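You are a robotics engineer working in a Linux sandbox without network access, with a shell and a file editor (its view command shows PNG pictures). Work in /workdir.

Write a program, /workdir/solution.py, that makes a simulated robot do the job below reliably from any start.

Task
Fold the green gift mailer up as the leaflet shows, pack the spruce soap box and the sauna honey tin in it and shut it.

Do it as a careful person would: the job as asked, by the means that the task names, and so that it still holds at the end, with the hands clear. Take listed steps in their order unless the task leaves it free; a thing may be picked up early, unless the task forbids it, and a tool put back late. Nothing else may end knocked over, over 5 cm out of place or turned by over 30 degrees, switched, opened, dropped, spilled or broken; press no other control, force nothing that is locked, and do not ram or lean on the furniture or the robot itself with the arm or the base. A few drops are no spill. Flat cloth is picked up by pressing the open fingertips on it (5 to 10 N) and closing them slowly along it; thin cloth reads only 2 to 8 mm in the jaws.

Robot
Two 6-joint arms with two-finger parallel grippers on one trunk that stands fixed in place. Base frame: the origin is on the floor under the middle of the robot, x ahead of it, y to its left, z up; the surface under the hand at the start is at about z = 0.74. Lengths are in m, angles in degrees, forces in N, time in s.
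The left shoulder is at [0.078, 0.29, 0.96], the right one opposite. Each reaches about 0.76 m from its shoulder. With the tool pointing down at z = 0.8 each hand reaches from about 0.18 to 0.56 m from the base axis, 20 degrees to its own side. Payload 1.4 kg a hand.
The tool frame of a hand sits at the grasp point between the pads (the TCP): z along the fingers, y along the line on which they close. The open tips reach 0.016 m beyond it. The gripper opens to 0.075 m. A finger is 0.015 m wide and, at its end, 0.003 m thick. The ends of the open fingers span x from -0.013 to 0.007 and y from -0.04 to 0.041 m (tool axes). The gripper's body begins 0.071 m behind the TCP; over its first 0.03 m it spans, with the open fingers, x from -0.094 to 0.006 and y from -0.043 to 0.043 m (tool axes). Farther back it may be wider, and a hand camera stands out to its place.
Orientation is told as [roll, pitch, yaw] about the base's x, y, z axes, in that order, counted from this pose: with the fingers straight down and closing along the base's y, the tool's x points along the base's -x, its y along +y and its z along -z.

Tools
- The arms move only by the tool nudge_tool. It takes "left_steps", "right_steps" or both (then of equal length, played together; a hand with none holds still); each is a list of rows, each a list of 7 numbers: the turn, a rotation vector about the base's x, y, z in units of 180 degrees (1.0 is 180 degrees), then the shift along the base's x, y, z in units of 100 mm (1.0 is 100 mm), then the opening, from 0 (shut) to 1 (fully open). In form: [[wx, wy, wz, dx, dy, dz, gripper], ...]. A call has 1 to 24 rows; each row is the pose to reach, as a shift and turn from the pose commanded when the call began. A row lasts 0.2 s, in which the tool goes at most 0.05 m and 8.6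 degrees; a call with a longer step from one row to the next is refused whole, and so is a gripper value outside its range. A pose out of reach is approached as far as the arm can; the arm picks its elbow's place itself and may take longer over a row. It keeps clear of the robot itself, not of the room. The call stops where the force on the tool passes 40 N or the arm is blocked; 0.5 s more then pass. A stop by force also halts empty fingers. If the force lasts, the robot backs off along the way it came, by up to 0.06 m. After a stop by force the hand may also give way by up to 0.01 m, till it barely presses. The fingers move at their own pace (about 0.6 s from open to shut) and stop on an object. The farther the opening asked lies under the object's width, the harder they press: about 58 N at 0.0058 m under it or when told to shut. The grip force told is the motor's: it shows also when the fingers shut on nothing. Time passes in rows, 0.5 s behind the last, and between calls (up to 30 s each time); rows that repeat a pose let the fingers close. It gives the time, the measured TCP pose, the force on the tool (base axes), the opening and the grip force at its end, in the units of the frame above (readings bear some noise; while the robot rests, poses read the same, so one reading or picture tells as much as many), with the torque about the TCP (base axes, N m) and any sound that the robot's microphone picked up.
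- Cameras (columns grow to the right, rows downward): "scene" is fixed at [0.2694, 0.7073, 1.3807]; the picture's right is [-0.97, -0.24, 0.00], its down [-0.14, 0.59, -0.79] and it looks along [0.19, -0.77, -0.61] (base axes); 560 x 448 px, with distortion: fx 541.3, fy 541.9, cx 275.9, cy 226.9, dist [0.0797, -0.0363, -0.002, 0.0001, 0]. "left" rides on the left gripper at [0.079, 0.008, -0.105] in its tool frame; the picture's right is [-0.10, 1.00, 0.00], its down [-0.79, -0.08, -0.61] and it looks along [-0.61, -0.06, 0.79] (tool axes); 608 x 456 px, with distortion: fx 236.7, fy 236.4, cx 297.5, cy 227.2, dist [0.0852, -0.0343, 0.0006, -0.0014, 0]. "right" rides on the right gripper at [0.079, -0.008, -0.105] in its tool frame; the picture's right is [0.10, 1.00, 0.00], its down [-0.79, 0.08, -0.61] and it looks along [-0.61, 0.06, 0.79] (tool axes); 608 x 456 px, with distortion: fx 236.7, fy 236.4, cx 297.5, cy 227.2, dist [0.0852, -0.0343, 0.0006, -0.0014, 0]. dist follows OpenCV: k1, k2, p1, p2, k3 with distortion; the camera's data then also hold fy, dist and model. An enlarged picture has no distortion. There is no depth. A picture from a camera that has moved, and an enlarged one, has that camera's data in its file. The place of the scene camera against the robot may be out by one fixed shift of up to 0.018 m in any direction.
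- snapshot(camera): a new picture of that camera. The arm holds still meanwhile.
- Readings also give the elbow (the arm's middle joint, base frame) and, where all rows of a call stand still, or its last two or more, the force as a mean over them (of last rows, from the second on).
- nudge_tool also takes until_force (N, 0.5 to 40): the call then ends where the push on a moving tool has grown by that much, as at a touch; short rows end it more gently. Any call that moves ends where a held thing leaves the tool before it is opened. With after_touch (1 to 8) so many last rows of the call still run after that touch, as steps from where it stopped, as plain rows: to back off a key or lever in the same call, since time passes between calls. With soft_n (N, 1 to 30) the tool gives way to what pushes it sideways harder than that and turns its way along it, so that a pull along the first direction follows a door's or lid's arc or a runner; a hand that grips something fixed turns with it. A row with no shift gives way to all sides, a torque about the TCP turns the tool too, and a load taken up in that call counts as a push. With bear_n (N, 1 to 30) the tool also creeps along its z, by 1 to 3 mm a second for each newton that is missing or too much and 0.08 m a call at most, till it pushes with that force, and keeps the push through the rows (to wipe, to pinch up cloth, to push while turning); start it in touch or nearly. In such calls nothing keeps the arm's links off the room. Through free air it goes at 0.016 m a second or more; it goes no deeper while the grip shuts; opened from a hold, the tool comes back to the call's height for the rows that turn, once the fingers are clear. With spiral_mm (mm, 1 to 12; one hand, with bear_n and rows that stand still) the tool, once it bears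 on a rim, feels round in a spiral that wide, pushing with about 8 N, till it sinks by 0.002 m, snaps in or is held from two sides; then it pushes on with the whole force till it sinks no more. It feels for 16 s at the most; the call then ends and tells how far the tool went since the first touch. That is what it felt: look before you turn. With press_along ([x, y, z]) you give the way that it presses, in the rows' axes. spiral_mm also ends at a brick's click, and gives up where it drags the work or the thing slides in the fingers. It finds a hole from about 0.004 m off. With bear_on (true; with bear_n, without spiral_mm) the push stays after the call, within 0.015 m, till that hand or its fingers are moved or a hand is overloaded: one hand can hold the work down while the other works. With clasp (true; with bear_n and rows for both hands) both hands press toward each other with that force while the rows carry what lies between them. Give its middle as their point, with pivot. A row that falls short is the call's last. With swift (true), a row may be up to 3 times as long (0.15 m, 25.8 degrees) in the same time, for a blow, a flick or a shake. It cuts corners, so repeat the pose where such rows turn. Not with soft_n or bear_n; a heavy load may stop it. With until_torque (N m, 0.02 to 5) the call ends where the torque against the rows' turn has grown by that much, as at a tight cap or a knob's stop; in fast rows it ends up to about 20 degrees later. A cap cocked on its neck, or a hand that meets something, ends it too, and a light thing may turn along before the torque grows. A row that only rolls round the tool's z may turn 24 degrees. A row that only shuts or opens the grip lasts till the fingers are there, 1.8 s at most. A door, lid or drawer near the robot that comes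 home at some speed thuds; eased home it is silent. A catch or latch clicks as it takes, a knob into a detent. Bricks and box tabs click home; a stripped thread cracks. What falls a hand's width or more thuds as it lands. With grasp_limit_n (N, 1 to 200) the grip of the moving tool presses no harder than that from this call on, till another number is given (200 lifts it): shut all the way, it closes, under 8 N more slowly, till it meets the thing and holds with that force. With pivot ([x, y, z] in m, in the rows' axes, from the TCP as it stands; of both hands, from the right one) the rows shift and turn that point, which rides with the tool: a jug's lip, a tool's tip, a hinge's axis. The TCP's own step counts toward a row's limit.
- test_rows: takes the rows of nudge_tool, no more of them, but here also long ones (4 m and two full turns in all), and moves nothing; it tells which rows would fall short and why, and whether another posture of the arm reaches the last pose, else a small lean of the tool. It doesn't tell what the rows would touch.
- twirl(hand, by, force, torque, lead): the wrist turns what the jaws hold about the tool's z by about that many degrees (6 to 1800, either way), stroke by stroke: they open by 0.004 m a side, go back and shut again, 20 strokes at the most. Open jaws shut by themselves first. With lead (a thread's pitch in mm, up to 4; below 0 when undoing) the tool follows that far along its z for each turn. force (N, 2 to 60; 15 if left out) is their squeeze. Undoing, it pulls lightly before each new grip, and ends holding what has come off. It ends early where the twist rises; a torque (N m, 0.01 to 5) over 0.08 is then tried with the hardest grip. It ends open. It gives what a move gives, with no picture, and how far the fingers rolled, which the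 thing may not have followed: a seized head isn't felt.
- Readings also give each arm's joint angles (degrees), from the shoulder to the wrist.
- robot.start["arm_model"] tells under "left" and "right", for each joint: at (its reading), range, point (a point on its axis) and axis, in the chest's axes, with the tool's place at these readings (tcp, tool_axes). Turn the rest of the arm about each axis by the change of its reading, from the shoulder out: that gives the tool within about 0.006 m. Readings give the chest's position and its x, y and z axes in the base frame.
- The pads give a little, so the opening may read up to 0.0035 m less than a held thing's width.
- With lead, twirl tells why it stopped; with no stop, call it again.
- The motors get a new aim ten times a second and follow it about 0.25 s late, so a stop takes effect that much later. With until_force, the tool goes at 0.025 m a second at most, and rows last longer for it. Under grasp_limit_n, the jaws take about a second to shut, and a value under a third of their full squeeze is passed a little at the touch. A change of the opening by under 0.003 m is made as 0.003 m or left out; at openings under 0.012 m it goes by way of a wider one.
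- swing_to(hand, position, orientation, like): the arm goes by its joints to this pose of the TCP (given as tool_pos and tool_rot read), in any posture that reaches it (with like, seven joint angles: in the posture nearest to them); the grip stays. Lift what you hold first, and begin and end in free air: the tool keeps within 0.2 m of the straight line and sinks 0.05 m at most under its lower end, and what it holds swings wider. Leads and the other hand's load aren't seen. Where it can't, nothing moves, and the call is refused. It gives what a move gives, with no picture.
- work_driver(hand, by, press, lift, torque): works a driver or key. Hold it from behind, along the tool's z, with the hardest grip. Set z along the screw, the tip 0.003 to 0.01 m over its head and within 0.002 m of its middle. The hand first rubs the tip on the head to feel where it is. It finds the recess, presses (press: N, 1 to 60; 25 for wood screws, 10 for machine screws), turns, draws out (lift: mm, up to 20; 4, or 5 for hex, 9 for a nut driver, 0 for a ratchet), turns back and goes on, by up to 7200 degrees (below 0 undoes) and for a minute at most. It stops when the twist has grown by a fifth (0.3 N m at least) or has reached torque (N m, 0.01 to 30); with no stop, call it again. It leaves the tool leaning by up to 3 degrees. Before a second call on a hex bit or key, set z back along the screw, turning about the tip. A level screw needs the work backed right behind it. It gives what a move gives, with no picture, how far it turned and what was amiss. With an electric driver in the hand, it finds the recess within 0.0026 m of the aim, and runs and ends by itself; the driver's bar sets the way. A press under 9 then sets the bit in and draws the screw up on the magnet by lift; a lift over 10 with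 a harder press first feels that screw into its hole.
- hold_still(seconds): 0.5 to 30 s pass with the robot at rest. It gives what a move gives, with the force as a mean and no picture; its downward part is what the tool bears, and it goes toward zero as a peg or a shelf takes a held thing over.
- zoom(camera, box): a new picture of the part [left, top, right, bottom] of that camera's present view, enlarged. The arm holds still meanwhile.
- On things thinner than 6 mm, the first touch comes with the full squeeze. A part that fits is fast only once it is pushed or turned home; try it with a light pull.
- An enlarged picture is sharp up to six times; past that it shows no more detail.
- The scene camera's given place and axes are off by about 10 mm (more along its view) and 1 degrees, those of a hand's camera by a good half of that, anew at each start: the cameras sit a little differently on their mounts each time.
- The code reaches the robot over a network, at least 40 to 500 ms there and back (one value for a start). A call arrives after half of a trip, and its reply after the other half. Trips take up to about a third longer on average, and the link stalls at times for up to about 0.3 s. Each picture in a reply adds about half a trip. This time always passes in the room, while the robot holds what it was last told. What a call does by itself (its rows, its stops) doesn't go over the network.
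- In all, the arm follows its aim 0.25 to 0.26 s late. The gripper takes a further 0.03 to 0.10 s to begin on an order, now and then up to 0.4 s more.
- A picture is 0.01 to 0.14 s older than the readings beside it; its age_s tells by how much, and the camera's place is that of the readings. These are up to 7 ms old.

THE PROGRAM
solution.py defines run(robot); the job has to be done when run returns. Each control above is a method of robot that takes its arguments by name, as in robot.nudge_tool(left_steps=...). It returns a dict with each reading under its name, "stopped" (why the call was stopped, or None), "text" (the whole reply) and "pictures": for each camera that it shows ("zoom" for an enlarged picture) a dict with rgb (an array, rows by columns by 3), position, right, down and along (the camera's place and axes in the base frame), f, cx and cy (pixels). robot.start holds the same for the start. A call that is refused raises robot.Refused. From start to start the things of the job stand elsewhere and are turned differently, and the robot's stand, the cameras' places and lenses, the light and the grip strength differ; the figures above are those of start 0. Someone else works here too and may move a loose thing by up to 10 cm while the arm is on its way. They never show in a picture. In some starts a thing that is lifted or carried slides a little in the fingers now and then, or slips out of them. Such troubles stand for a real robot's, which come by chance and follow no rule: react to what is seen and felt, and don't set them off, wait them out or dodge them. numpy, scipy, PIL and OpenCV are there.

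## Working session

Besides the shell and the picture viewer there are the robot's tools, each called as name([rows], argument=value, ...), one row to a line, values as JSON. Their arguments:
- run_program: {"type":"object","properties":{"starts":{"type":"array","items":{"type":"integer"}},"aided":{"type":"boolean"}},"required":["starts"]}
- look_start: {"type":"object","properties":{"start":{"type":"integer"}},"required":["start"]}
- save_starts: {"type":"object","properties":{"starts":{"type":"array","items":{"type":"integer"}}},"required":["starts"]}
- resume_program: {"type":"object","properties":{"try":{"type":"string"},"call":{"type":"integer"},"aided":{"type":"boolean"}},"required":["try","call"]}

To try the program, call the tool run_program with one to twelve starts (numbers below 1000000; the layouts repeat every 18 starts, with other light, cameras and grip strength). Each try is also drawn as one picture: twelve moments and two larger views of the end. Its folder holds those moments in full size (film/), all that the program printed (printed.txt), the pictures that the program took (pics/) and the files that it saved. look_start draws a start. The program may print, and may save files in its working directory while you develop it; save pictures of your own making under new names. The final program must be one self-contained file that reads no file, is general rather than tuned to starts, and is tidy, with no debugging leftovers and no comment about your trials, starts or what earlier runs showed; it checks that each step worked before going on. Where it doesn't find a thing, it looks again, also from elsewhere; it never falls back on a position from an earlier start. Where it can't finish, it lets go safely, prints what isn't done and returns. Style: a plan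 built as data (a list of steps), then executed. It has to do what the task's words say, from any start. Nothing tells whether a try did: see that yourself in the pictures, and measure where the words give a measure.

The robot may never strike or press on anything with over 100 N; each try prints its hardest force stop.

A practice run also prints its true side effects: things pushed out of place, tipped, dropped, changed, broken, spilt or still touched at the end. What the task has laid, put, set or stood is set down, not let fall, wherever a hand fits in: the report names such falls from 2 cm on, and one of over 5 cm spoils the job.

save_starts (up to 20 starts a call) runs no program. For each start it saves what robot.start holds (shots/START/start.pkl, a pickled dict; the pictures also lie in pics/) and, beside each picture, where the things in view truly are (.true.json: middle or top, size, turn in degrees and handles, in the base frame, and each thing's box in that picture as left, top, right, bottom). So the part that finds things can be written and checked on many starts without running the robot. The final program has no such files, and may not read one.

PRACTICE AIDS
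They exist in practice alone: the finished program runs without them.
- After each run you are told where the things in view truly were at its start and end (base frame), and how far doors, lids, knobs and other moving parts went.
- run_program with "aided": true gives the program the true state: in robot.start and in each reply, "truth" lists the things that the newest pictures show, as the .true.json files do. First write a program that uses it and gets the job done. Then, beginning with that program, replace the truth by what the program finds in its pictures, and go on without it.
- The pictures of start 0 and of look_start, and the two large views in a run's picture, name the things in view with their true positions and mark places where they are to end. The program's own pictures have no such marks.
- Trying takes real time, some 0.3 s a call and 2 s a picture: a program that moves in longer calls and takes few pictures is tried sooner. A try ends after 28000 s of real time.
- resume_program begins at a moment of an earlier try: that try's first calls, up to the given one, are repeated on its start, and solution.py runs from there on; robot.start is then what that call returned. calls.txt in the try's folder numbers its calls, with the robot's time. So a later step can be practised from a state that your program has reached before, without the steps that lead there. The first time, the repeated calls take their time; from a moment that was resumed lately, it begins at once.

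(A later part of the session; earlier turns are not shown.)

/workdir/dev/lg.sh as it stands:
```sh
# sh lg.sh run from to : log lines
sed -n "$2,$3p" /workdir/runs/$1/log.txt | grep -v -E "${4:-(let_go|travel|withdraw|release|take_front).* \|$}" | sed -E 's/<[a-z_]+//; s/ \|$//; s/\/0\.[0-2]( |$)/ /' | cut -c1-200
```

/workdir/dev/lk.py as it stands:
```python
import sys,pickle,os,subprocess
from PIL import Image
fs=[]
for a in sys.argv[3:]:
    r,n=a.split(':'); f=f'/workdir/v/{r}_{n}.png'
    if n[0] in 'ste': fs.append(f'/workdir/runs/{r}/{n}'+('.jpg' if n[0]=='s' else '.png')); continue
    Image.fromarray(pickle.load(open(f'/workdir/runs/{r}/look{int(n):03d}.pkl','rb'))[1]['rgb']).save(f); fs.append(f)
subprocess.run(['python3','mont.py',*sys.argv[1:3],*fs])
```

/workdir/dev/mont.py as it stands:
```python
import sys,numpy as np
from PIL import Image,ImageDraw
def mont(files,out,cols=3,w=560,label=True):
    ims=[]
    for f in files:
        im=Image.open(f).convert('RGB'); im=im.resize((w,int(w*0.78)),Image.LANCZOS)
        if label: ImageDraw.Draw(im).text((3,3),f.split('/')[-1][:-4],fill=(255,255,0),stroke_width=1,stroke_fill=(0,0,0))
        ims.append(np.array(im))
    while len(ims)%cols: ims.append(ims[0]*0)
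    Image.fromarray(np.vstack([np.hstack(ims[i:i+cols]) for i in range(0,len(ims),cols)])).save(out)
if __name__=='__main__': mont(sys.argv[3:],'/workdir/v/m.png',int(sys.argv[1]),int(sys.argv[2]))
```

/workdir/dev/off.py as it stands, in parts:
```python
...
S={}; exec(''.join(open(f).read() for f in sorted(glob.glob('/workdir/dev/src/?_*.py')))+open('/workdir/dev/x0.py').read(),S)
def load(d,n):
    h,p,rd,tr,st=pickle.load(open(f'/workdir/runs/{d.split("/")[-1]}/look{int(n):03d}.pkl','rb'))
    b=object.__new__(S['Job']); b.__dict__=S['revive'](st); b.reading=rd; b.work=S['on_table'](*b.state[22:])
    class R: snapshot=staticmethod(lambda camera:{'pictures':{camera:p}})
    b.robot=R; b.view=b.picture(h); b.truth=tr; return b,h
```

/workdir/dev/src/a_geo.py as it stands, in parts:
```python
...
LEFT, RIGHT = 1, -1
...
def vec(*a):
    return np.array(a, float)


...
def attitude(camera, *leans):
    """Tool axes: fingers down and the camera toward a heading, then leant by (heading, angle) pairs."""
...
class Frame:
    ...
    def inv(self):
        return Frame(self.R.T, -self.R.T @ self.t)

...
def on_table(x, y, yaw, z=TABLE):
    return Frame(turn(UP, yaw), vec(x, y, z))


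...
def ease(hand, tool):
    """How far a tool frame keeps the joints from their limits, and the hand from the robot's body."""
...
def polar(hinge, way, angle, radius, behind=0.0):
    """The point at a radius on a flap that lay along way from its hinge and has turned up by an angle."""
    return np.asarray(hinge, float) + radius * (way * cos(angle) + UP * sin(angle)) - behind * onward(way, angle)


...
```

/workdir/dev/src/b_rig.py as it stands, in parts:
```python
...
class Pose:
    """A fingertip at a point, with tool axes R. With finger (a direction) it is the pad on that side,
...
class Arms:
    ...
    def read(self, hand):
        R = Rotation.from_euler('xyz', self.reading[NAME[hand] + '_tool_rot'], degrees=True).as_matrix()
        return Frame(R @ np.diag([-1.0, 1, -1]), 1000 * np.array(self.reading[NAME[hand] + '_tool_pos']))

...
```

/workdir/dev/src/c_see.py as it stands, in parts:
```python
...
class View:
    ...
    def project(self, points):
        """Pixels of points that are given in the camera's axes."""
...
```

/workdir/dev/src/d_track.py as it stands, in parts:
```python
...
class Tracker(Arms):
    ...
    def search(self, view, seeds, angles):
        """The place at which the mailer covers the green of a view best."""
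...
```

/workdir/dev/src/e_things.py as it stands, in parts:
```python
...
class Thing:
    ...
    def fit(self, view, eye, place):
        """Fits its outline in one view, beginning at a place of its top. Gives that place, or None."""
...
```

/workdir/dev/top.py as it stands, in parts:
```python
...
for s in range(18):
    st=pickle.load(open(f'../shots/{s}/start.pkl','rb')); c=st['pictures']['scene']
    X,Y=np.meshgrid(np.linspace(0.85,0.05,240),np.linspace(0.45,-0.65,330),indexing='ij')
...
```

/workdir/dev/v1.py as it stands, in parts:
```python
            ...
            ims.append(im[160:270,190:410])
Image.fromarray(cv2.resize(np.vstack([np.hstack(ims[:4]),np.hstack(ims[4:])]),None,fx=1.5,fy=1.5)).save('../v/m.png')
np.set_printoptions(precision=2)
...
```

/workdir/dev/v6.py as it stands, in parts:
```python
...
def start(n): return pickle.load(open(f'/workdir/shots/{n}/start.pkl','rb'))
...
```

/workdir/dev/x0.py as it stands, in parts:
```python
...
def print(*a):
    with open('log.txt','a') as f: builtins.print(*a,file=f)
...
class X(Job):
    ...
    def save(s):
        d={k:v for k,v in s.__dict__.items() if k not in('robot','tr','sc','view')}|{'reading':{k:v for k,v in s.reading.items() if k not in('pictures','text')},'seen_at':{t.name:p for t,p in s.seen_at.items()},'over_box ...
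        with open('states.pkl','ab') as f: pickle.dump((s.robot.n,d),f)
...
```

View /workdir/v/m.png

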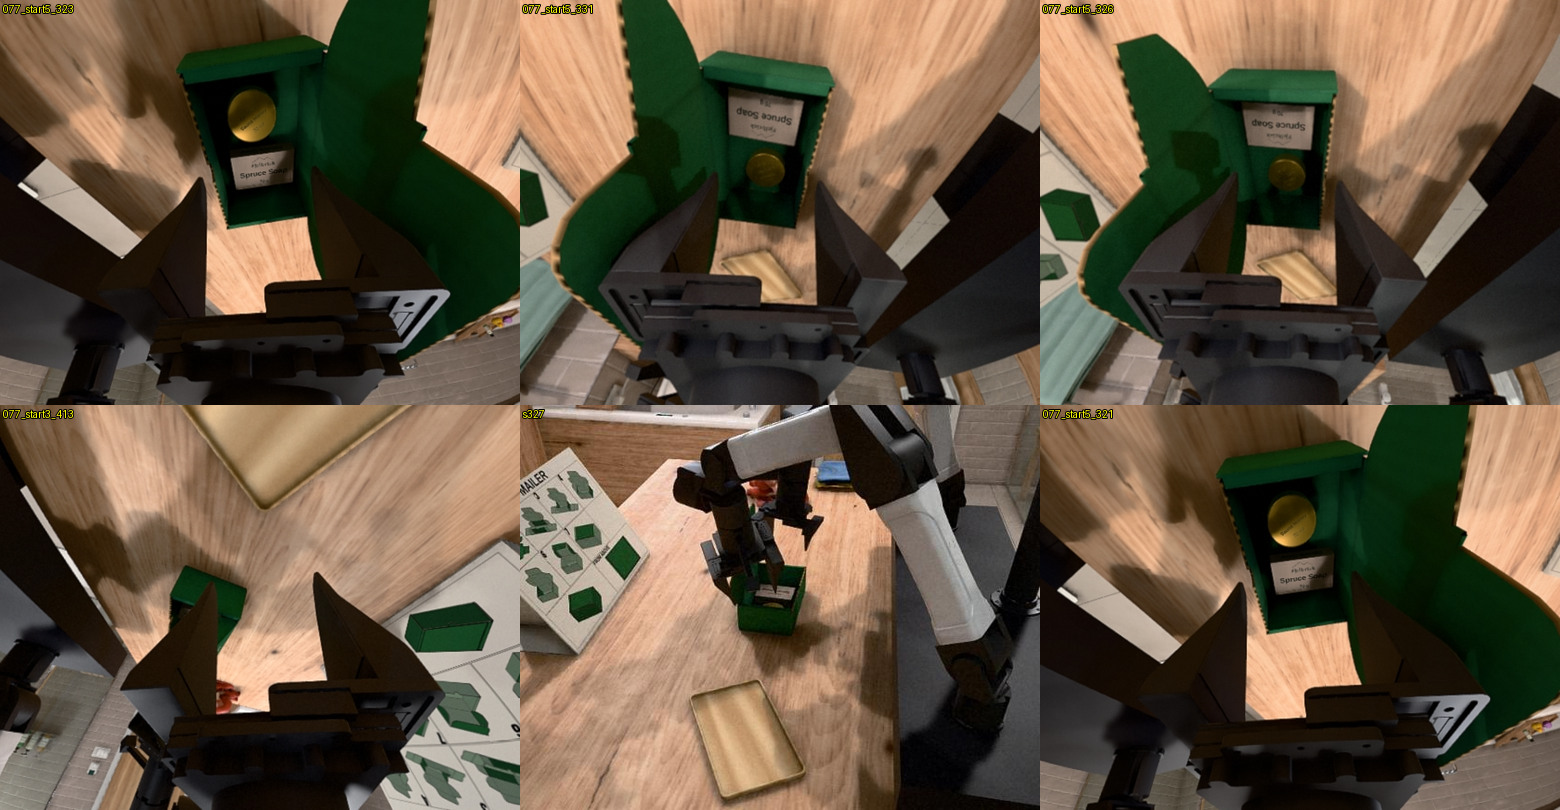

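```bash
cd /workdir/dev; python3 lk.py 3 520 081_start4:113 081_start1:90 081_start0:136 081_start1:s091 081_start4:142 081_start16:s101; cat off.py; grep -n "def match_rim" -A42 src/c_see.py
```

```text
import glob,pickle,re,sys,numpy as np,cv2
S={}; exec(''.join(open(f).read() for f in sorted(glob.glob('/workdir/dev/src/?_*.py')))+open('/workdir/dev/x0.py').read(),S)
def load(d,n):
    h,p,rd,tr,st=pickle.load(open(f'/workdir/runs/{d.split("/")[-1]}/look{int(n):03d}.pkl','rb'))
    b=object.__new__(S['Job']); b.__dict__=S['revive'](st); b.reading=rd; b.work=S['on_table'](*b.state[22:])
    class R: snapshot=staticmethod(lambda camera:{'pictures':{camera:p}})
    b.robot=R; b.view=b.picture(h); b.truth=tr; return b,h
82:def match_rim(view, seen, angles, reach):
83-    """Finds, across the mailer's expected silhouette and within a reach in pixels, where green ends.
84-    Gives points of the flat blank, their panels, the pixels found, the normals there, and how
85-    many points of the silhouette were not hidden."""
86-    mask = silhouette(view, seen, angles).astype(np.float32)
87-    faces = [seen(placed(RIM + face * UP, RIM_PANEL, angles)) for face in (0, CARD)]
88-    low, high = view.project(faces[0]), view.project(faces[1])
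89-    way = view.project(seen(placed(RIM + RIM_WAY, RIM_PANEL, angles))) - low
90-    normal = way[:, ::-1] * (1, -1) / (np.linalg.norm(way, axis=1, keepdims=True) + 1e-9)
91-    index, normal = np.tile(np.arange(len(RIM)), 2), np.vstack([normal, -normal])
92-    upper = np.sum((high - low)[index] * normal, 1) > 0
93-    pixel = np.where(upper[:, None], high[index], low[index])
94-    free = sample(mask, pixel[:, None] + normal[:, None] * vec(2.5, 5)[:, None]).max(1) < 0.3
95-    keep = free & (faces[0][index, 2] > 30)
96-    index, normal, upper, pixel = index[keep], normal[keep], upper[keep], pixel[keep]
97-
98-    offsets = np.arange(-reach - 3, reach + 3.1, 0.5)
99-    lines = pixel[:, None] + normal[:, None] * offsets[:, None]
100-    green, greenness, bright = (sample(image, lines) for image in (view.green, view.greenness, view.bright))
101-    drop = green[:, 4:-8] - green[:, 8:-4]
102-    edge = (greenness[:, :-12] > 0.13) & (greenness[:, 12:] < 0.05) & (bright[:, 12:] > 70) & (drop > 8)
103-    score = np.where(edge, drop * (1 - 0.5 * (offsets[6:-6] / reach) ** 2), 0)
104-    best, rows = np.clip(score.argmax(1), 1, score.shape[1] - 2), np.arange(len(index))
105-    before, peak, after = (drop[rows, best + k] for k in (-1, 0, 1))
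106-    found = (score.max(1) > 0) & np.isfinite(before + after)
107-    shift = offsets[6:-6][best] + 0.25 * np.clip((after - before) / np.maximum(2 * peak - before - after, 1e-3), -2, 2)
108-    points = RIM[index] + CARD * upper[:, None] * UP
109-    middle = len(offsets) // 2
110-    in_view = np.minimum(bright[:, middle + 6], np.where(greenness[:, middle - 6] > 0.13, 255, bright[:, middle - 6]))
111-    return (points[found], RIM_PANEL[index][found], (pixel + normal * shift[:, None])[found], normal[found],
112-            np.sum(in_view > 70))
113-
114-
115-def finger_apex(view, expected, inward):
116-    """The pixel where a dark finger ends, near an expected one, or None."""
117-    x, y = np.round(expected).astype(int) - (45, 45)
118-    patch = cv2.resize(view.rgb[y:y + 105, x:x + 90].max(2), None, fx=4, fy=4, interpolation=cv2.INTER_CUBIC)
119-    dark, around, apex = np.percentile(patch[-60:], 10), patch[:120], None
120-    for share in (10, 30):
121-        level = min((dark + np.percentile(around, share)) / 2, dark + 70)
122-        labels = cv2.connectedComponents((patch < level).astype(np.uint8))[1]
123-        below = np.bincount(labels[-8:].ravel())[1:]
124-        if level < dark + 12 or not below.any():
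```

View /workdir/v/m.png

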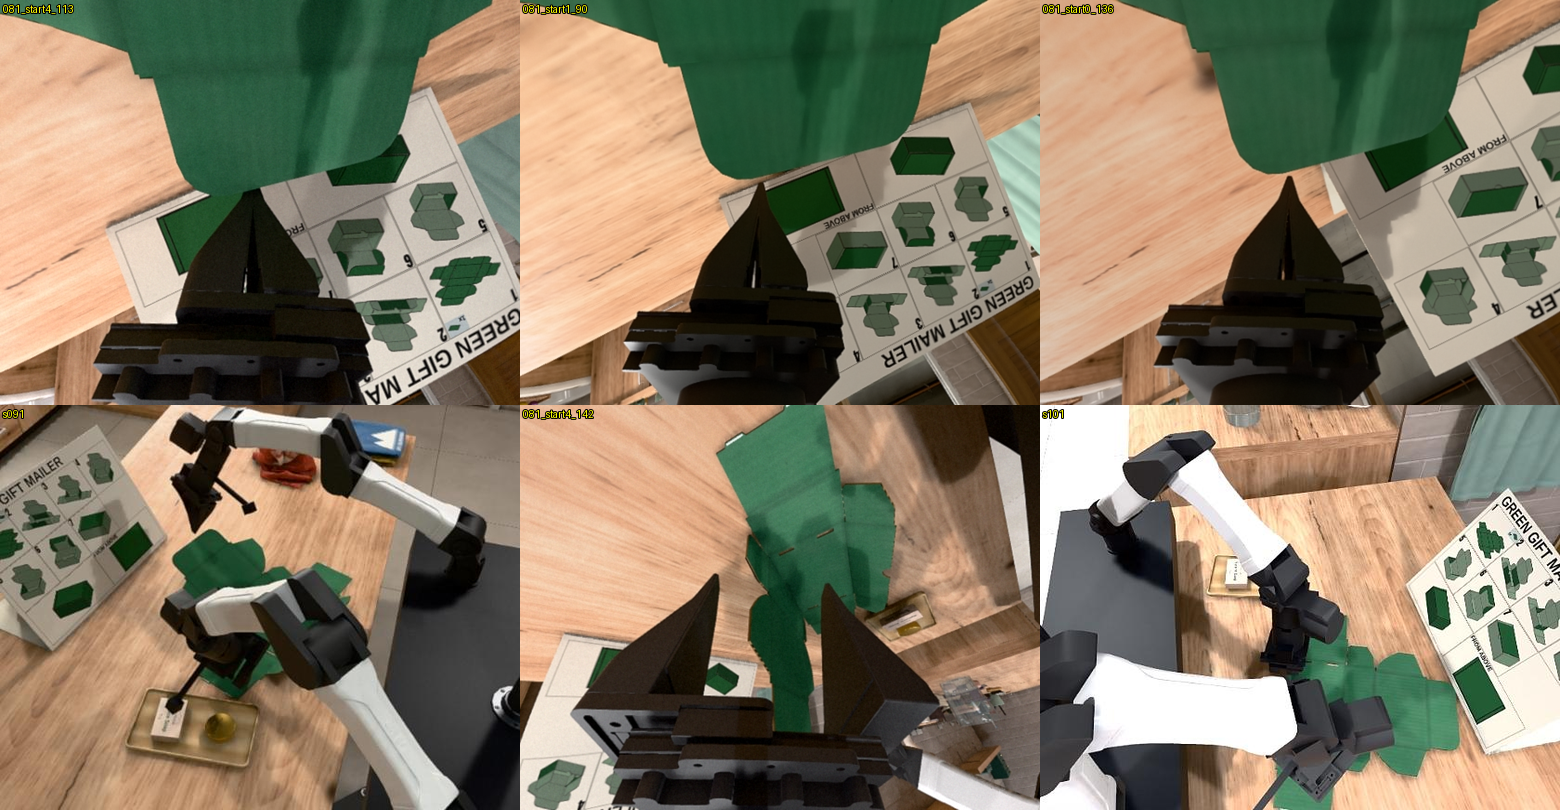

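```bash
cd /workdir/dev; python3 - <<'E'
import glob,json
from off import *
for s in range(18):
    for f in glob.glob(f'/workdir/shots/{s}/**/*scene*.true.json',recursive=True):
        j=json.load(open(f)); j=j if isinstance(j,list) else j.get('things',j)
        for t in j:
            if 'leaflet' in t['name']: print(s,{k:v for k,v in t.items() if k not in('name','box')})
for d,n in (('081_start4',113),('081_start4',131),('077_start4',206),('081_start1',90)):
    try: b,h=load(d,n)
    except Exception as e: print(e); continue
    for mv in (0.5,3,25):
        sh,r=b.fit(b.view,b.state[22:],b.angles,{'back':5,'lid':5},mv); print(d,mv,round(sh,2),b.state[22:].round(0),r[0][22:].round(1),(r[0]-np.r_[b.state,np.zeros(8)])[11:22].round(1))
E
grep -h "ckpt 2 " -B2 ../runs/081*/log.txt | grep -v '^--' | cut -c1-80 | grep -v "^[0-9]* travel"| paste - -
```

```text
99  look r 0.93 d-5,-2,0 W369,-99,-18 |	== ckpt 2 call 100 t=123.1 slide the blank there | 372,-100,0,-17,0
53  look r 0.94 d-8,-3,-2 W379,-178,-20 |	== ckpt 2 call 54 t=70.1 slide the blank there | 383,-169,0,-18,0
206  look r 0.93 d24,2,0 W366,-119,-27 |	== ckpt 2 call 207 t=204.0 slide the blank there | 377,-124,1,-27,0
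32  look r 0.93 d-4,-6,1 W377,-98,-20 |	== ckpt 2 call 33 t=34.2 slide the blank there | 378,-105,0,-20,0
99  look r 0.90 d-8,0,-1 W367,-100,-16 |	== ckpt 2 call 100 t=107.4 slide the blank there | 370,-103,0,-15,0
76  look r 0.92 d8,1,-3 W365,-102,-21 |	== ckpt 2 call 77 t=79.3 slide the blank there | 392,-95,0,-17,0
53  look r 0.90 d-11,-4,-2 W379,-171,-19 |	== ckpt 2 call 54 t=67.4 slide the blank there | 384,-177,1,-19,0
76  look r 0.92 d-5,-7,-1 W375,-166,-19 |	== ckpt 2 call 77 t=90.5 slide the blank there | 389,-163,0,-17,0
105  look r 0.93 d34,3,0 W362,-103,-28 |	== ckpt 2 call 106 t=112.0 slide the blank there | 371,-99,0,-28,0
53  look r 0.94 d-10,0,-2 W378,-165,-20 |	== ckpt 2 call 54 t=66.7 slide the blank there | 380,-165,1,-17,0Traceback (most recent call last):
  File "<stdin>", line 12, in <module>
TypeError: 'NoneType' object is not subscriptable
```

```bash
cd /workdir/dev; ls ../shots | head -3; ls ../shots/0 ../shots/0/pics; python3 - <<'E'
import glob,json,pickle
from off import *
for d in sorted(glob.glob('../runs/081_*'))+sorted(glob.glob('../runs/077_*')):
    for f in sorted(glob.glob(d+'/look*.pkl'))[:30]:
        tr=pickle.load(open(f,'rb'))[3] if 0 else load(d,f[-7:-4])[0].truth
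        t=[t for t in tr if 'leaflet' in t['name']]
        if t: print(d[-10:],{k:v for k,v in t[0].items() if k not in('name','box','boxes','seen')}); break
for d,n in (('081_start4',113),('081_start4',131),('077_start4',206),('081_start1',90)):
    try: b,h=load(d,n)
    except Exception as e: print(e); continue
    for mv in (0.5,3,25):
        sh,r=b.fit(b.view,b.state[22:],b.angles,{'back':5,'lid':5},mv); print(d,mv,round(sh,2),b.state[22:].round(0),r and r[0][22:].round(1))
E
```

```text
0
1
10
../shots/0:
pics
start.pkl

../shots/0/pics:
000_left.json
000_left.png
000_left.true.json
000_right.json
000_right.png
000_right.true.json
000_scene.json
000_scene.png
000_scene.true.json
081_start4 {'centre': [0.816, -0.248, 0.873], 'size': [0.42, 0.193, 0.265], 'yaw': -94.0, 'tilt': 0, 'foot_top_z': [0.74, 1.005]}
081_start8 {'centre': [0.757, -0.188, 0.873], 'size': [0.42, 0.193, 0.265], 'yaw': -90.0, 'tilt': 0, 'foot_top_z': [0.74, 1.005]}
081_start4 0.5 0.0 [ 383. -170.  -22.] None
081_start4 3 0.0 [ 383. -170.  -22.] None
081_start4 25 0.0 [ 383. -170.  -22.] None
081_start4 0.5 0.0 [ 385. -170.  -23.] None
081_start4 3 0.0 [ 385. -170.  -23.] None
081_start4 25 0.0 [ 385. -170.  -23.] None
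077_start4 0.5 0.0 [ 382. -173.  -22.] None
077_start4 3 0.0 [ 382. -173.  -22.] None
077_start4 25 0.9 [ 382. -173.  -22.] [ 401.4 -182.8  -22.4   -0.1    0.    -0.    -0.1    0.1    0.    26.8   -0.2]
081_start1 0.5 0.95 [ 384. -180.  -22.] [ 387.1 -180.   -21.5   -1.3    0.3   -0.3    0.     0.     0.1   25.4    0.5]
081_start1 3 0.95 [ 384. -180.  -22.] [ 388.1 -180.5  -21.6   -0.7    0.1   -0.2    0.    -0.     0.    25.9    0.1]
081_start1 25 0.95 [ 384. -180.  -22.] [ 389.3 -180.7  -21.7   -0.     0.    -0.     0.    -0.     0.    26.3   -0.3]
```

```bash
cd /workdir/dev; cat > t2.py <<'E'
import glob,json,pickle,re
from off import *
L={}
for f in glob.glob('../shots/*/pics/*.true.json')+glob.glob('../runs/*/pics/*.true.json'):
    s=open(f).read()
    if 'leaflet' in s:
        j=json.loads(s); j=j if isinstance(j,list) else j.get('things')
        for t in j:
            if 'leaflet' in t['name']: L[int(re.search(r'(?:shots/|start)(\d+)',f)[1])%18]=t
for d in glob.glob('../runs/0[78]*'):
    k=int(d.split('start')[1].split('_')[0])%18
    if k in L: continue
    for f in sorted(glob.glob(d+'/look*.pkl')):
        if b'leaflet' in open(f,'rb').read():
            t=[t for t in load(d,f[-7:-4])[0].truth if 'leaflet' in t['name']]
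            if t: L[k]=t[0]; break
for k in sorted(L): print(k,L[k]['centre'],L[k]['yaw'])
E
python3 t2.py; python3 mont.py 6 320 $(for i in $(seq 0 17); do echo ../shots/$i/pics/000_scene.png; done)
```

```text
0 [0.825, 0.018, 0.873] -90.0
4 [0.816, -0.248, 0.873] -94.0
8 [0.757, -0.188, 0.873] -90.0
```

View /workdir/v/m.png

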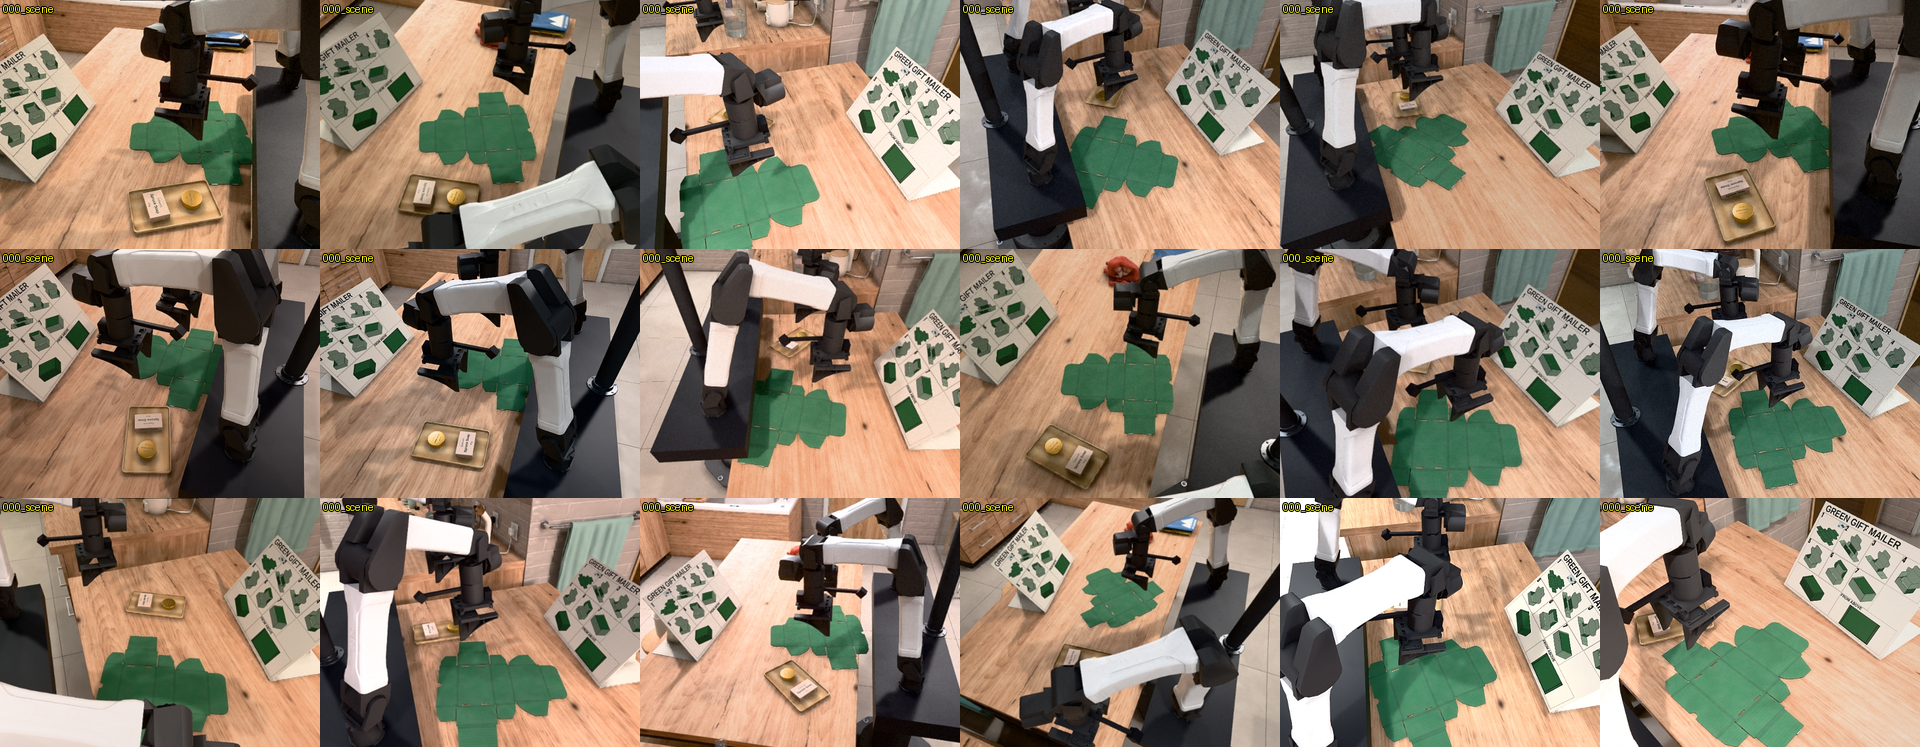

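```bash
cd /workdir/dev; ls ../runs/081_start16/t*.png ../runs/081_start10/t*.png; python3 lk.py 3 560 081_start16:100 081_start16:76 081_start10:206 081_start8:105 081_start16:t106 081_start16:end 2>&1 | tail -1; grep -E "look|M\(" ../runs/081_start10/log.txt | head -44 | sed -E 's/^([0-9]+) drag.*\|/\1 drag/' | cut -c1-90 | grep -E "drag|look r 0.[0-9]+ d-?[0-9]{2}"
```

```text
../runs/081_start10/t109.png
../runs/081_start10/t114.png
../runs/081_start16/t105.png
../runs/081_start16/t110.png
../runs/081_start16/t122.png
../runs/081_start16/t126.png
../runs/081_start16/t138.png
../runs/081_start16/t142.png
FileNotFoundError: [Errno 2] No such file or directory: '/workdir/runs/081_start16/t106.png'
1  look r 0.87 d41,51,5 W298,-175,-24 | M(305,-172,0,-27,0) SOAP(327,246,12,-125,0) TIN(40
20 drag M(317,-163,1,-27,0)
21 drag M(325,-149,1,-30,0)
22 drag M(332,-142,0,-30,0)
23 drag M(344,-134,1,-31,0)
24 drag M(351,-129,1,-30,0)
30  look r 0.93 d49,18,-1 W345,-125,-30 |
46 drag M(359,-125,0,-30,0)
47 drag M(361,-122,1,-31,0)
56  look r 0.95 d48,9,-1 W353,-119,-31 |
72 drag M(364,-121,1,-31,0)
82  look r 0.95 d46,7,0 W356,-118,-31 |
99 drag M(367,-121,0,-30,0)
108  look r 0.93 d44,6,0 W357,-118,-31 |
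129 drag M(374,-123,0,-28,0)
137  look r 0.95 d28,4,0 W365,-120,-28 |
160  look r 0.95 d26,3,0 W366,-120,-27 |
183  look r 0.93 d25,3,0 W366,-120,-27 |
196 drag M(377,-124,1,-27,0)
206  look r 0.93 d24,2,0 W366,-119,-27 |
```

```bash
cd /workdir/dev; python3 lk.py 3 560 081_start16:100 081_start16:76 081_start10:206 081_start8:105 081_start16:t105 081_start10:s207 2>&1 | tail -1; sh lg.sh 081_start10 9 30; sh lg.sh 081_start10 38 46
```

```text
== ckpt 0 call 8 t=5.8 find the mailer and the tray | 305,-172,0,-27,0
bench 376,-120,-22 tray 348,218,144
11  look l 0.85 d1,3,0 W297,-172,-26
13 pin l -29,117,5 e-1,-1,-1 F-4,3,2 g24 
14 pin l -29,118,3 e-1,0,-2 F0,-1,15 g24 
16  look r 0.80 d0,-3,-1 W298,-170,-26
18 pin r 27,-119,5 e-1,-1,-1 F0,-1,2 g24 
19 pin r 28,-119,5 e0,-1,0 F1,0,10 g24 
20 drag l -63,63,4 e4,10,-1 F-2,-2,7 g24/0.9 r -15,-174,6 e9,12,1 F-1,0,0 g24 | M(317,-163,1,-27,0)
21 drag l -51,84,3 e4,13,-2 F-4,-2,8 g24/0.5 r 0,-152,7 e8,15,2 F-2,0,2 g24 | M(325,-149,1,-30,0)
22 drag l -44,99,2 e1,9,-3 F-5,-5,9 g24/1.1 r 3,-144,4 e-3,3,-1 F-3,-2,13 g24 | M(332,-142,0,-30,0)
23 drag l -33,118,1 e1,10,-4 F-3,-5,11 g24/0.5 r 11,-132,3 e-10,-4,-2 F-5,-6,18 g24 | M(344,-134,1,-31,0)
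24 drag l -28,128,1 e0,10,-4 F-5,-3,9 g24 r 18,-123,4 e-10,-5,-2 F-6,-5,11 g24/0.1 | M(351,-129,1,-30,0)
25 drag l -32,130,7 e-3,2,-1 F1,-1,-2 g24 r 13,-127,9 e-6,-4,-1 F2,1,-1 g24/0.0
30  look r 0.93 d49,18,-1 W345,-125,-30
42  look r 0.83 d0,0,0 W342,-126,-30
44 pin r 27,-121,6 e-1,-3,-1 F-1,-1,4 g24 
45 pin r 27,-122,5 e-1,-4,0 F0,0,15 g24 
46 drag l -36,114,5 e1,8,0 F-6,0,6 g24/0.6 r 4,-132,8 e16,3,3 F-2,-1,2 g24 | M(359,-125,0,-30,0)
47 drag l -33,119,4 e2,9,-1 F-3,-1,6 g24/0.4 r 17,-129,7 e17,1,2 F-2,-1,1 g24 | M(361,-122,1,-31,0)
48 drag l -31,121,4 e0,8,-1 F-6,-2,7 g24/0.4 r 18,-128,5 e6,-3,0 F-3,-2,8 g24/0.9
49 drag l -31,122,4 e-2,6,-1 F-5,-3,8 g24/0.4 r 18,-128,4 e-4,-8,-1 F-7,-2,19 g24/0.4
50 drag l -30,124,4 e-2,6,-1 F-2,-3,7 g24/1.0 r 19,-128,4 e-9,-10,-1 F-8,-4,20 g24 
```

View /workdir/v/m.png

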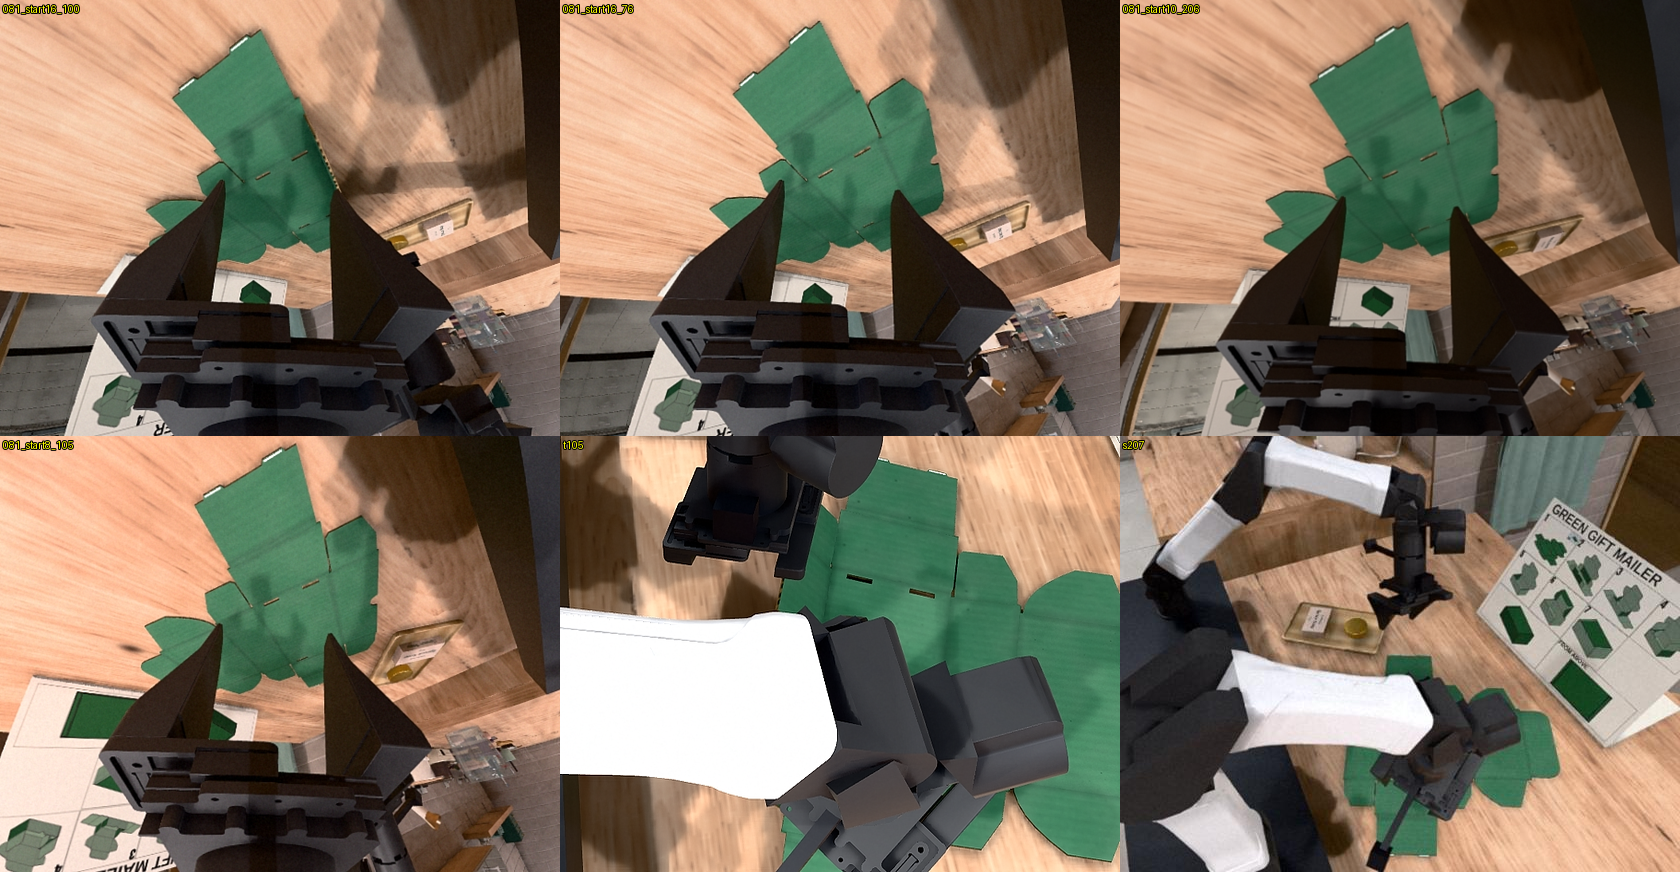

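```bash
cd /workdir/dev; sed -n 1,80p src/c_see.py; cat > t3.py <<'E'
from off import *
from PIL import Image
View=S['View']; ims=[]
x,y=np.mgrid[560:800:2,-520:260:2]
for s in range(18):
    st=pickle.load(open(f'../shots/{s}/start.pkl','rb')); v=View(st['pictures']['scene'])
    p=v.camera.inv(np.dstack([x,y,np.full(x.shape,740)])); im=np.nan_to_num(S['sample'](v.rgb,v.project(p))).astype(np.uint8)[::-1,::-1].copy()
    for X in (640,680,720): im[(800-X)//2,::3]=(255,0,0)
    for Y in (-150,-280): im[::3,(260-Y)//2]=(0,0,255)
    cv2.putText(im,str(s),(5,110),0,0.6,(0,0,0),2); ims.append(im)
Image.fromarray(np.vstack([np.hstack(ims[k:k+3]) for k in range(0,18,3)])).save('../v/m.png')
E
python3 t3.py
```

```text
# ---------------------------------------------------------------- seeing
def sample(image, pixels):
    """Values of an image at pixel positions of any shape; nan outside."""
    flat = np.asarray(pixels, np.float32).reshape(-1, 2)
    rows = np.pad(flat, ((0, -len(flat) % 512 + 512), (0, 0))).reshape(-1, 512, 2)
    values = cv2.remap(image, rows, None, cv2.INTER_LINEAR, borderValue=(np.nan,) * 4)
    return values.reshape(-1, *image.shape[2:])[:len(flat)].reshape(np.shape(pixels)[:-1] + image.shape[2:])


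class View:
    """One picture, with its lens and the camera's place as it was told."""

    def __init__(self, picture):
        self.rgb = np.asarray(picture['rgb'], np.float32)
        self.size = self.rgb.shape[:2]
        self.focal = vec(picture['f'], picture.get('fy') or picture['f'])
        self.centre = vec(picture['cx'], picture['cy'])
        self.dist = np.zeros(5) if picture.get('dist') is None else np.array(picture['dist'], float)
        axes = np.column_stack([picture['right'], picture['down'], picture['along']])
        self.camera = Frame(Rotation.from_matrix(axes).as_matrix(), 1000 * np.array(picture['position']))
        r, g, b = cv2.split(cv2.GaussianBlur(self.rgb, (0, 0), 0.7))
        self.bright = np.maximum(np.maximum(r, g), b)
        self.green = g - r
        self.greenness = np.minimum(g - r, 3 * (g - b)) / (g + r + 25)
        vote = np.where(self.greenness > 0.13, 1, np.where(self.bright > 70, -1, 0)).astype(np.float32)
        self.vote = cv2.resize(vote, None, fx=0.25, fy=0.25, interpolation=cv2.INTER_AREA)

    def project(self, points):
        """Pixels of points that are given in the camera's axes."""
        z = np.maximum(points[..., 2], 5.0)
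        x, y = np.clip(points[..., 0] / z, -4, 4), np.clip(points[..., 1] / z, -4, 4)
        k1, k2, p1, p2, k3 = self.dist
        r2 = np.minimum(x * x + y * y, 2.6)
        scale = 1 + r2 * (k1 + r2 * (k2 + r2 * k3))
        bent = np.stack([x * scale + 2 * p1 * x * y + p2 * (r2 + 2 * x * x),
                         y * scale + 2 * p2 * x * y + p1 * (r2 + 2 * y * y)], -1)
        return bent * self.focal + self.centre

    def cover(self, seen, shape):
        """How much green, less what is not green, lies within outlines whose axes are seen from the camera."""
        pixels = np.round(4 * self.project(seen(np.vstack(shape))) - 6).astype(np.int32)
        mask = np.zeros(self.vote.shape, np.uint8)
        for polygon in np.split(pixels, np.cumsum([len(outline) for outline in shape[:-1]])):
            cv2.fillPoly(mask, [polygon], 1, shift=4)
        return float(np.sum(self.vote * mask))


def rim_samples(spacing=5.0):
    """Points along every panel's outline, with the outline's direction and the panel's number."""
    points, ways, owners = [], [], []
    for number, (_, _, _, outline) in enumerate(PANELS.values()):
        corners = np.column_stack([outline, np.zeros(len(outline))])
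        for a, b in zip(corners, np.roll(corners, -1, 0)):
            count = int(np.linalg.norm(b - a) / spacing)
            points += [a + (b - a) * (k + 0.5) / count for k in range(count)]
            ways += [unit(b - a)] * count
            owners += [number] * count
    return np.array(points), np.array(ways), np.array(owners)


RIM, RIM_WAY, RIM_PANEL = rim_samples()


def placed(points, owners, angles):
    frames = folded(angles).values()
    R, t = np.array([f.R for f in frames]), np.array([f.t for f in frames])
    return np.einsum('nij,nj->ni', R[owners], points) + t[owners]


def silhouette(view, seen, angles):
    """Mask of the mailer, whose axes are seen (a frame) from the camera."""
    mask = np.zeros(view.size, np.uint8)
    for face in (0, CARD):
        pixels = np.round(16 * view.project(seen(placed(RIM + face * UP, RIM_PANEL, angles)))).astype(np.int32)
        for number in range(len(PANELS)):
            cv2.fillPoly(mask, [pixels[RIM_PANEL == number]], 1, shift=4)
    return mask
```

View /workdir/v/m.png

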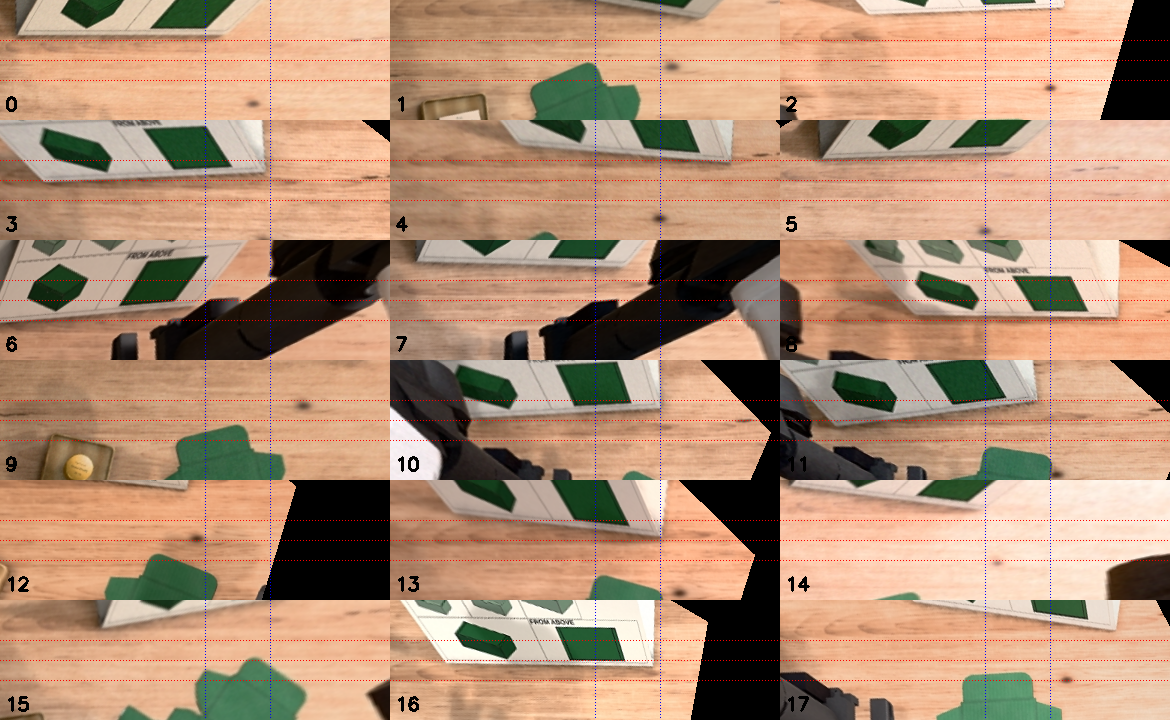

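```bash
cd /workdir/dev; grep -n "def attitude" -A52 src/a_geo.py | sed -n 1,22p; grep -n "'tuck'\|wing'" src/a_geo.py; grep -n "def ease" -A14 src/a_geo.py; grep -n "def polar" -A22 src/a_geo.py; grep -n "^NEED" chk.py; python3 - <<'E'
from off import *
globals().update(S)
places=[on_table(*p) for p in ((376,-105,-22),(400,-105,-22),(400,-180,-20),(365,-190,-26),(400,-200,-18))]
for out in (35,45,55):
  for fw in (0,12,24):
    print(out,fw,[ (cam,int(min(ease(RIGHT,p@Pose(polar(vec(54,-56,1.5),U,26,192,28),attitude(cam,(-90,out),(180,fw))).tool) for p in places))) for cam in (-200,-184,-160,-135,-110,-90)])
E
```

```text
47:def attitude(camera, *leans):
48-    """Tool axes: fingers down and the camera toward a heading, then leant by (heading, angle) pairs."""
49-    x = heading(camera)
50-    R = np.column_stack([x, np.cross(-UP, x), -UP])
51-    for toward, angle in leans:
52-        R = turn(heading(toward + 90), angle) @ R
53-    return R
54-
55-
56-def leaning(hand, camera, *leans):
57-    """The same with the headings of the left hand, which are mirrored for the right one."""
58-    return attitude(hand * camera, *[(hand * toward, angle) for toward, angle in leans])
59-
60-
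61-class Frame:
62-    """A rigid placement."""
63-
64-    def __init__(self, R=np.eye(3), t=np.zeros(3)):
65-        self.R, self.t = np.asarray(R, float), np.asarray(t, float)
66-
67-    def __call__(self, p):
68-        return np.asarray(p, float) @ self.R.T + self.t
169:              'tuck': ('lid', (219, 0), U, tuck)}
176:                ('wing', 'lid', 77.5, wing),
133:def ease(hand, tool):
134-    """How far a tool frame keeps the joints from their limits, and the hand from the robot's body."""
135-    q = joints(hand, tool)
136-    corners = tool([(x, y, z) for x, w, z in ((-94, 50, -85), (6, 60, -70), (102, 22, -116)) for y in (-w, w)])
137-    stand = np.linalg.norm(np.maximum(corners[:, ::2] - (134, 844), 0), axis=1).min() - 36
138-    shoulder = np.linalg.norm((corners - SHOULDER[hand])[:, :2], axis=1).min() - 45
139-    return -99.0 if q is None else min((q - JOINT_LOW).min(), (JOINT_HIGH - q).min(), min(stand, shoulder) / 1.5)
140-
141-
142-def loaded(hand, tool, at, force):
143-    """The command that makes the soft arm push with a force at a point while the tool stays where it is."""
144-    q = joints(hand, tool)
145-    if q is None:
146-        return tool
147-    _, points, axes = arm_at(hand, q)
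201:def polar(hinge, way, angle, radius, behind=0.0):
202-    """The point at a radius on a flap that lay along way from its hinge and has turned up by an angle."""
203-    return np.asarray(hinge, float) + radius * (way * cos(angle) + UP * sin(angle)) - behind * onward(way, angle)
204-
205-
206-def onward(way, angle):
207-    """The direction in which that flap turns on."""
208-    return UP * cos(angle) - way * sin(angle)
209-
210-
211-def on_tuck(lid, tuck, radius, behind=0.0):
212-    """The point at a radius on the tuck flap of the erected box, at these crease angles."""
213-    return polar(polar(LID_HINGE, U, 90 + lid, 104.3), U, 90 + lid + tuck, radius, behind)
70:NEED={'t':32,'j':6,'p':15,'c':10,'g':22,'h':18}
```

```bash
cd /workdir/dev; cat log.txt | tail -9; rm log.txt; sed -n 158,168p src/a_geo.py
```

```text
35 0 [(-200, -99), (-184, -99), (-160, -99), (-135, -99), (-110, -99), (-90, -99)]
35 12 [(-200, 8), (-184, 6), (-160, 10), (-135, 20), (-110, 31), (-90, 38)]
35 24 [(-200, 41), (-184, 41), (-160, 43), (-135, 49), (-110, 56), (-90, 37)]
45 0 [(-200, -99), (-184, -99), (-160, -99), (-135, -99), (-110, -99), (-90, 2)]
45 12 [(-200, 2), (-184, 2), (-160, 9), (-135, 21), (-110, 32), (-90, 35)]
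45 24 [(-200, 36), (-184, 37), (-160, 41), (-135, 44), (-110, 45), (-90, 35)]
55 0 [(-200, -99), (-184, -99), (-160, -99), (-135, -99), (-110, -99), (-90, 5)]
55 12 [(-200, -99), (-184, -99), (-160, 2), (-135, 18), (-110, 31), (-90, 31)]
55 24 [(-200, 29), (-184, 31), (-160, 33), (-135, 33), (-110, 33), (-90, 31)]
    The base and the back wall have no parent: either may rise from the table at the crease between them."""
    def box(u0, u1, v):
        return [(u0, -v), (u1, -v), (u1, v), (u0, v)]

    corner = [(252 + 20 * sin(a), 52.5 + 20 * cos(a)) for a in (0, 22.5, 45, 67.5, 90)]
    tuck = [(219, 72.5), *corner, *[(u, -v) for u, v in corner[::-1]], (219, -72.5)]
    notch = [(-114 + 10 * sin(a), 10 * cos(a)) for a in range(0, 181, 45)]
    panels = {'base': (None, (54, 0), -U, box(-54, 54, 88)),
              'front': ('base', (-54, 0), -U, [(-114, -85), (-54, -85), (-54, 85), (-114, 85), *notch]),
              'back': (None, (54, 0), U, box(54, 114.7, 85)),
              'lid': ('back', (114.7, 0), U, box(114.7, 219, 77.5)),
```

```bash
cd /workdir/dev; sh lg.sh 081_start17 284 303 "xxx"; echo; sh lg.sh 081_start8 321 341 "travel"; echo; sh lg.sh 081_start11 30 51 | grep -E "pin|raise|!"; sh lg.sh 081_start4 152 163
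```

```text
302 pack l -27,126,97 e3,1,-1 F0,1,-3 g50/15.2 | SOAP(404,14,101,-11,10)
303  look l 0.69 d-3,1,1 W394,-107,-10
304 pack l -22,-34,98 e2,1,-2 F-3,3,0 g50/14.6 | SOAP(381,-145,100,-11,10)
305  look l 0.77 d0,-1,-1 W394,-106,-10
306 pack l -8,-29,36 e-2,6,-1 F0,-1,1 g50/14.2 | SOAP(397,-142,39,-11,8)
307 pack l -7,-30,28 e-1,5,-2 F0,0,1 g50/14.5 | SOAP(398,-143,31,-11,8)
   ! None ['row 1 (row 1: the arm would meet the other arm; short by 0.005 m and 0.0 degrees)']
308 pack l -8,-30,25 e-2,5,3 F0,1,2 g50/14.9
Trouble in the step "pack the spruce soap box": the spruce soap box has left the jaws.
310 let_go l -5,-31,23 e2,-1,-2 F-4,3,2 g58 | SOAP(398,-144,11,-11,0)
311 withdraw l -45,-20,99 e4,-2,-3 F2,-4,0 g58 
312 let_go r -29,-179,136 e-4,0,1 F-3,1,-1 g75 
313 withdraw r -26,-192,174 e-1,1,1 F0,0,-2 g75 
315 travel r -23,-180,135 e-3,0,0 F-1,-1,1 g70 
316 travel l -24,37,129 e2,-3,-1 F-5,4,0 g73 
317 travel l -30,44,128 e-4,4,-2 F4,-4,0 g73 
318  look l 1.11 d0,2,-2 W394,-108,-10
320 packed l -36,133,132 e-2,3,0 F3,-4,1 g73 
321 travel l -20,182,136 e0,2,1 F-1,0,1 g70 
== ckpt 16 call 321 t=449.1 pack the spruce soap box | B=89 F=90 lbe=89 lfe=90 li=100 lo=89 lt=80 rbe=90 rfe=88 ri=100 ro=90 rt=80 397,-113,1,-11,1

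346  find spruce 279,150,140 290,154,-40
347 pick l -195,212,38 e-7,3,1 F1,0,1 g74 
348  find spruce 279,150,139 290,154,-40
349 pick l -191,210,19 e-2,1,1 F-1,0,2 g74 
350 pick l -191,210,9 e-3,1,0 F-1,1,1 g74 
351 pick l -191,210,8 e-2,1,-1 F0,0,2 g54/13.1
   ! stopped in row 9 (left hand): the held thing left the tool; the commanded pose is now the measured one []
352 pack l -29,150,73 e1,25,-25 F0,0,1 g30 | SOAP(359,121,18,-33,13)
Trouble in the step "pack the spruce soap box": the spruce soap box has left the jaws.
354 let_go l -29,151,73 e0,1,0 F2,0,-3 g38 
355 withdraw l -55,157,124 e1,-1,0 F3,0,-1 g38 
356 let_go r -25,-181,135 e-2,0,0 F-2,0,0 g75 
357 withdraw r -21,-193,172 e3,1,-1 F0,1,-1 g75 
363  find spruce 346,117,146 359,121,-33
365  find spruce 348,120,146 359,121,-33
366 pick l -134,203,34 e-12,4,-3 F0,-1,2 g74 

37 pin r 101,-10,9 e1,0,1 F1,0,2 g63 
38 pin r 98,-13,3 e-2,-3,-4 F-2,-3,28 g63 
51 raise_front l -123,63,16 e-7,6,-2 F2,-2,-2 g67 
   ! stopped in row 13 (right hand): the force on the tool passed its limit at 40 N (the readings are from after the stop); the command []
52 raise_front l -16,63,130 e-25,7,-9 F2,-1,0 g40 | B=61 F=4 M(406,-112,48,-22,61)
Trouble in the step "raise the front wall": the left arm did not get through its move.
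170  look l 0.48 d0,0,0 W376,-165,-30 B=81/78
173  look l 0.86 d0,-3,0 W379,-164,-30 B=80/nan
176  look l 0.48 d0,0,0 W379,-164,-30 B=80/78
179  look l 0.78 d0,0,0 W379,-164,-30 B=80/nan
182  look l 0.47 d0,0,0 W379,-164,-30 B=80/78
185  look l 0.81 d0,0,0 W379,-164,-30 B=80/nan
Trouble in the step "turn the right back ear in": the mailer does not keep its place.
```

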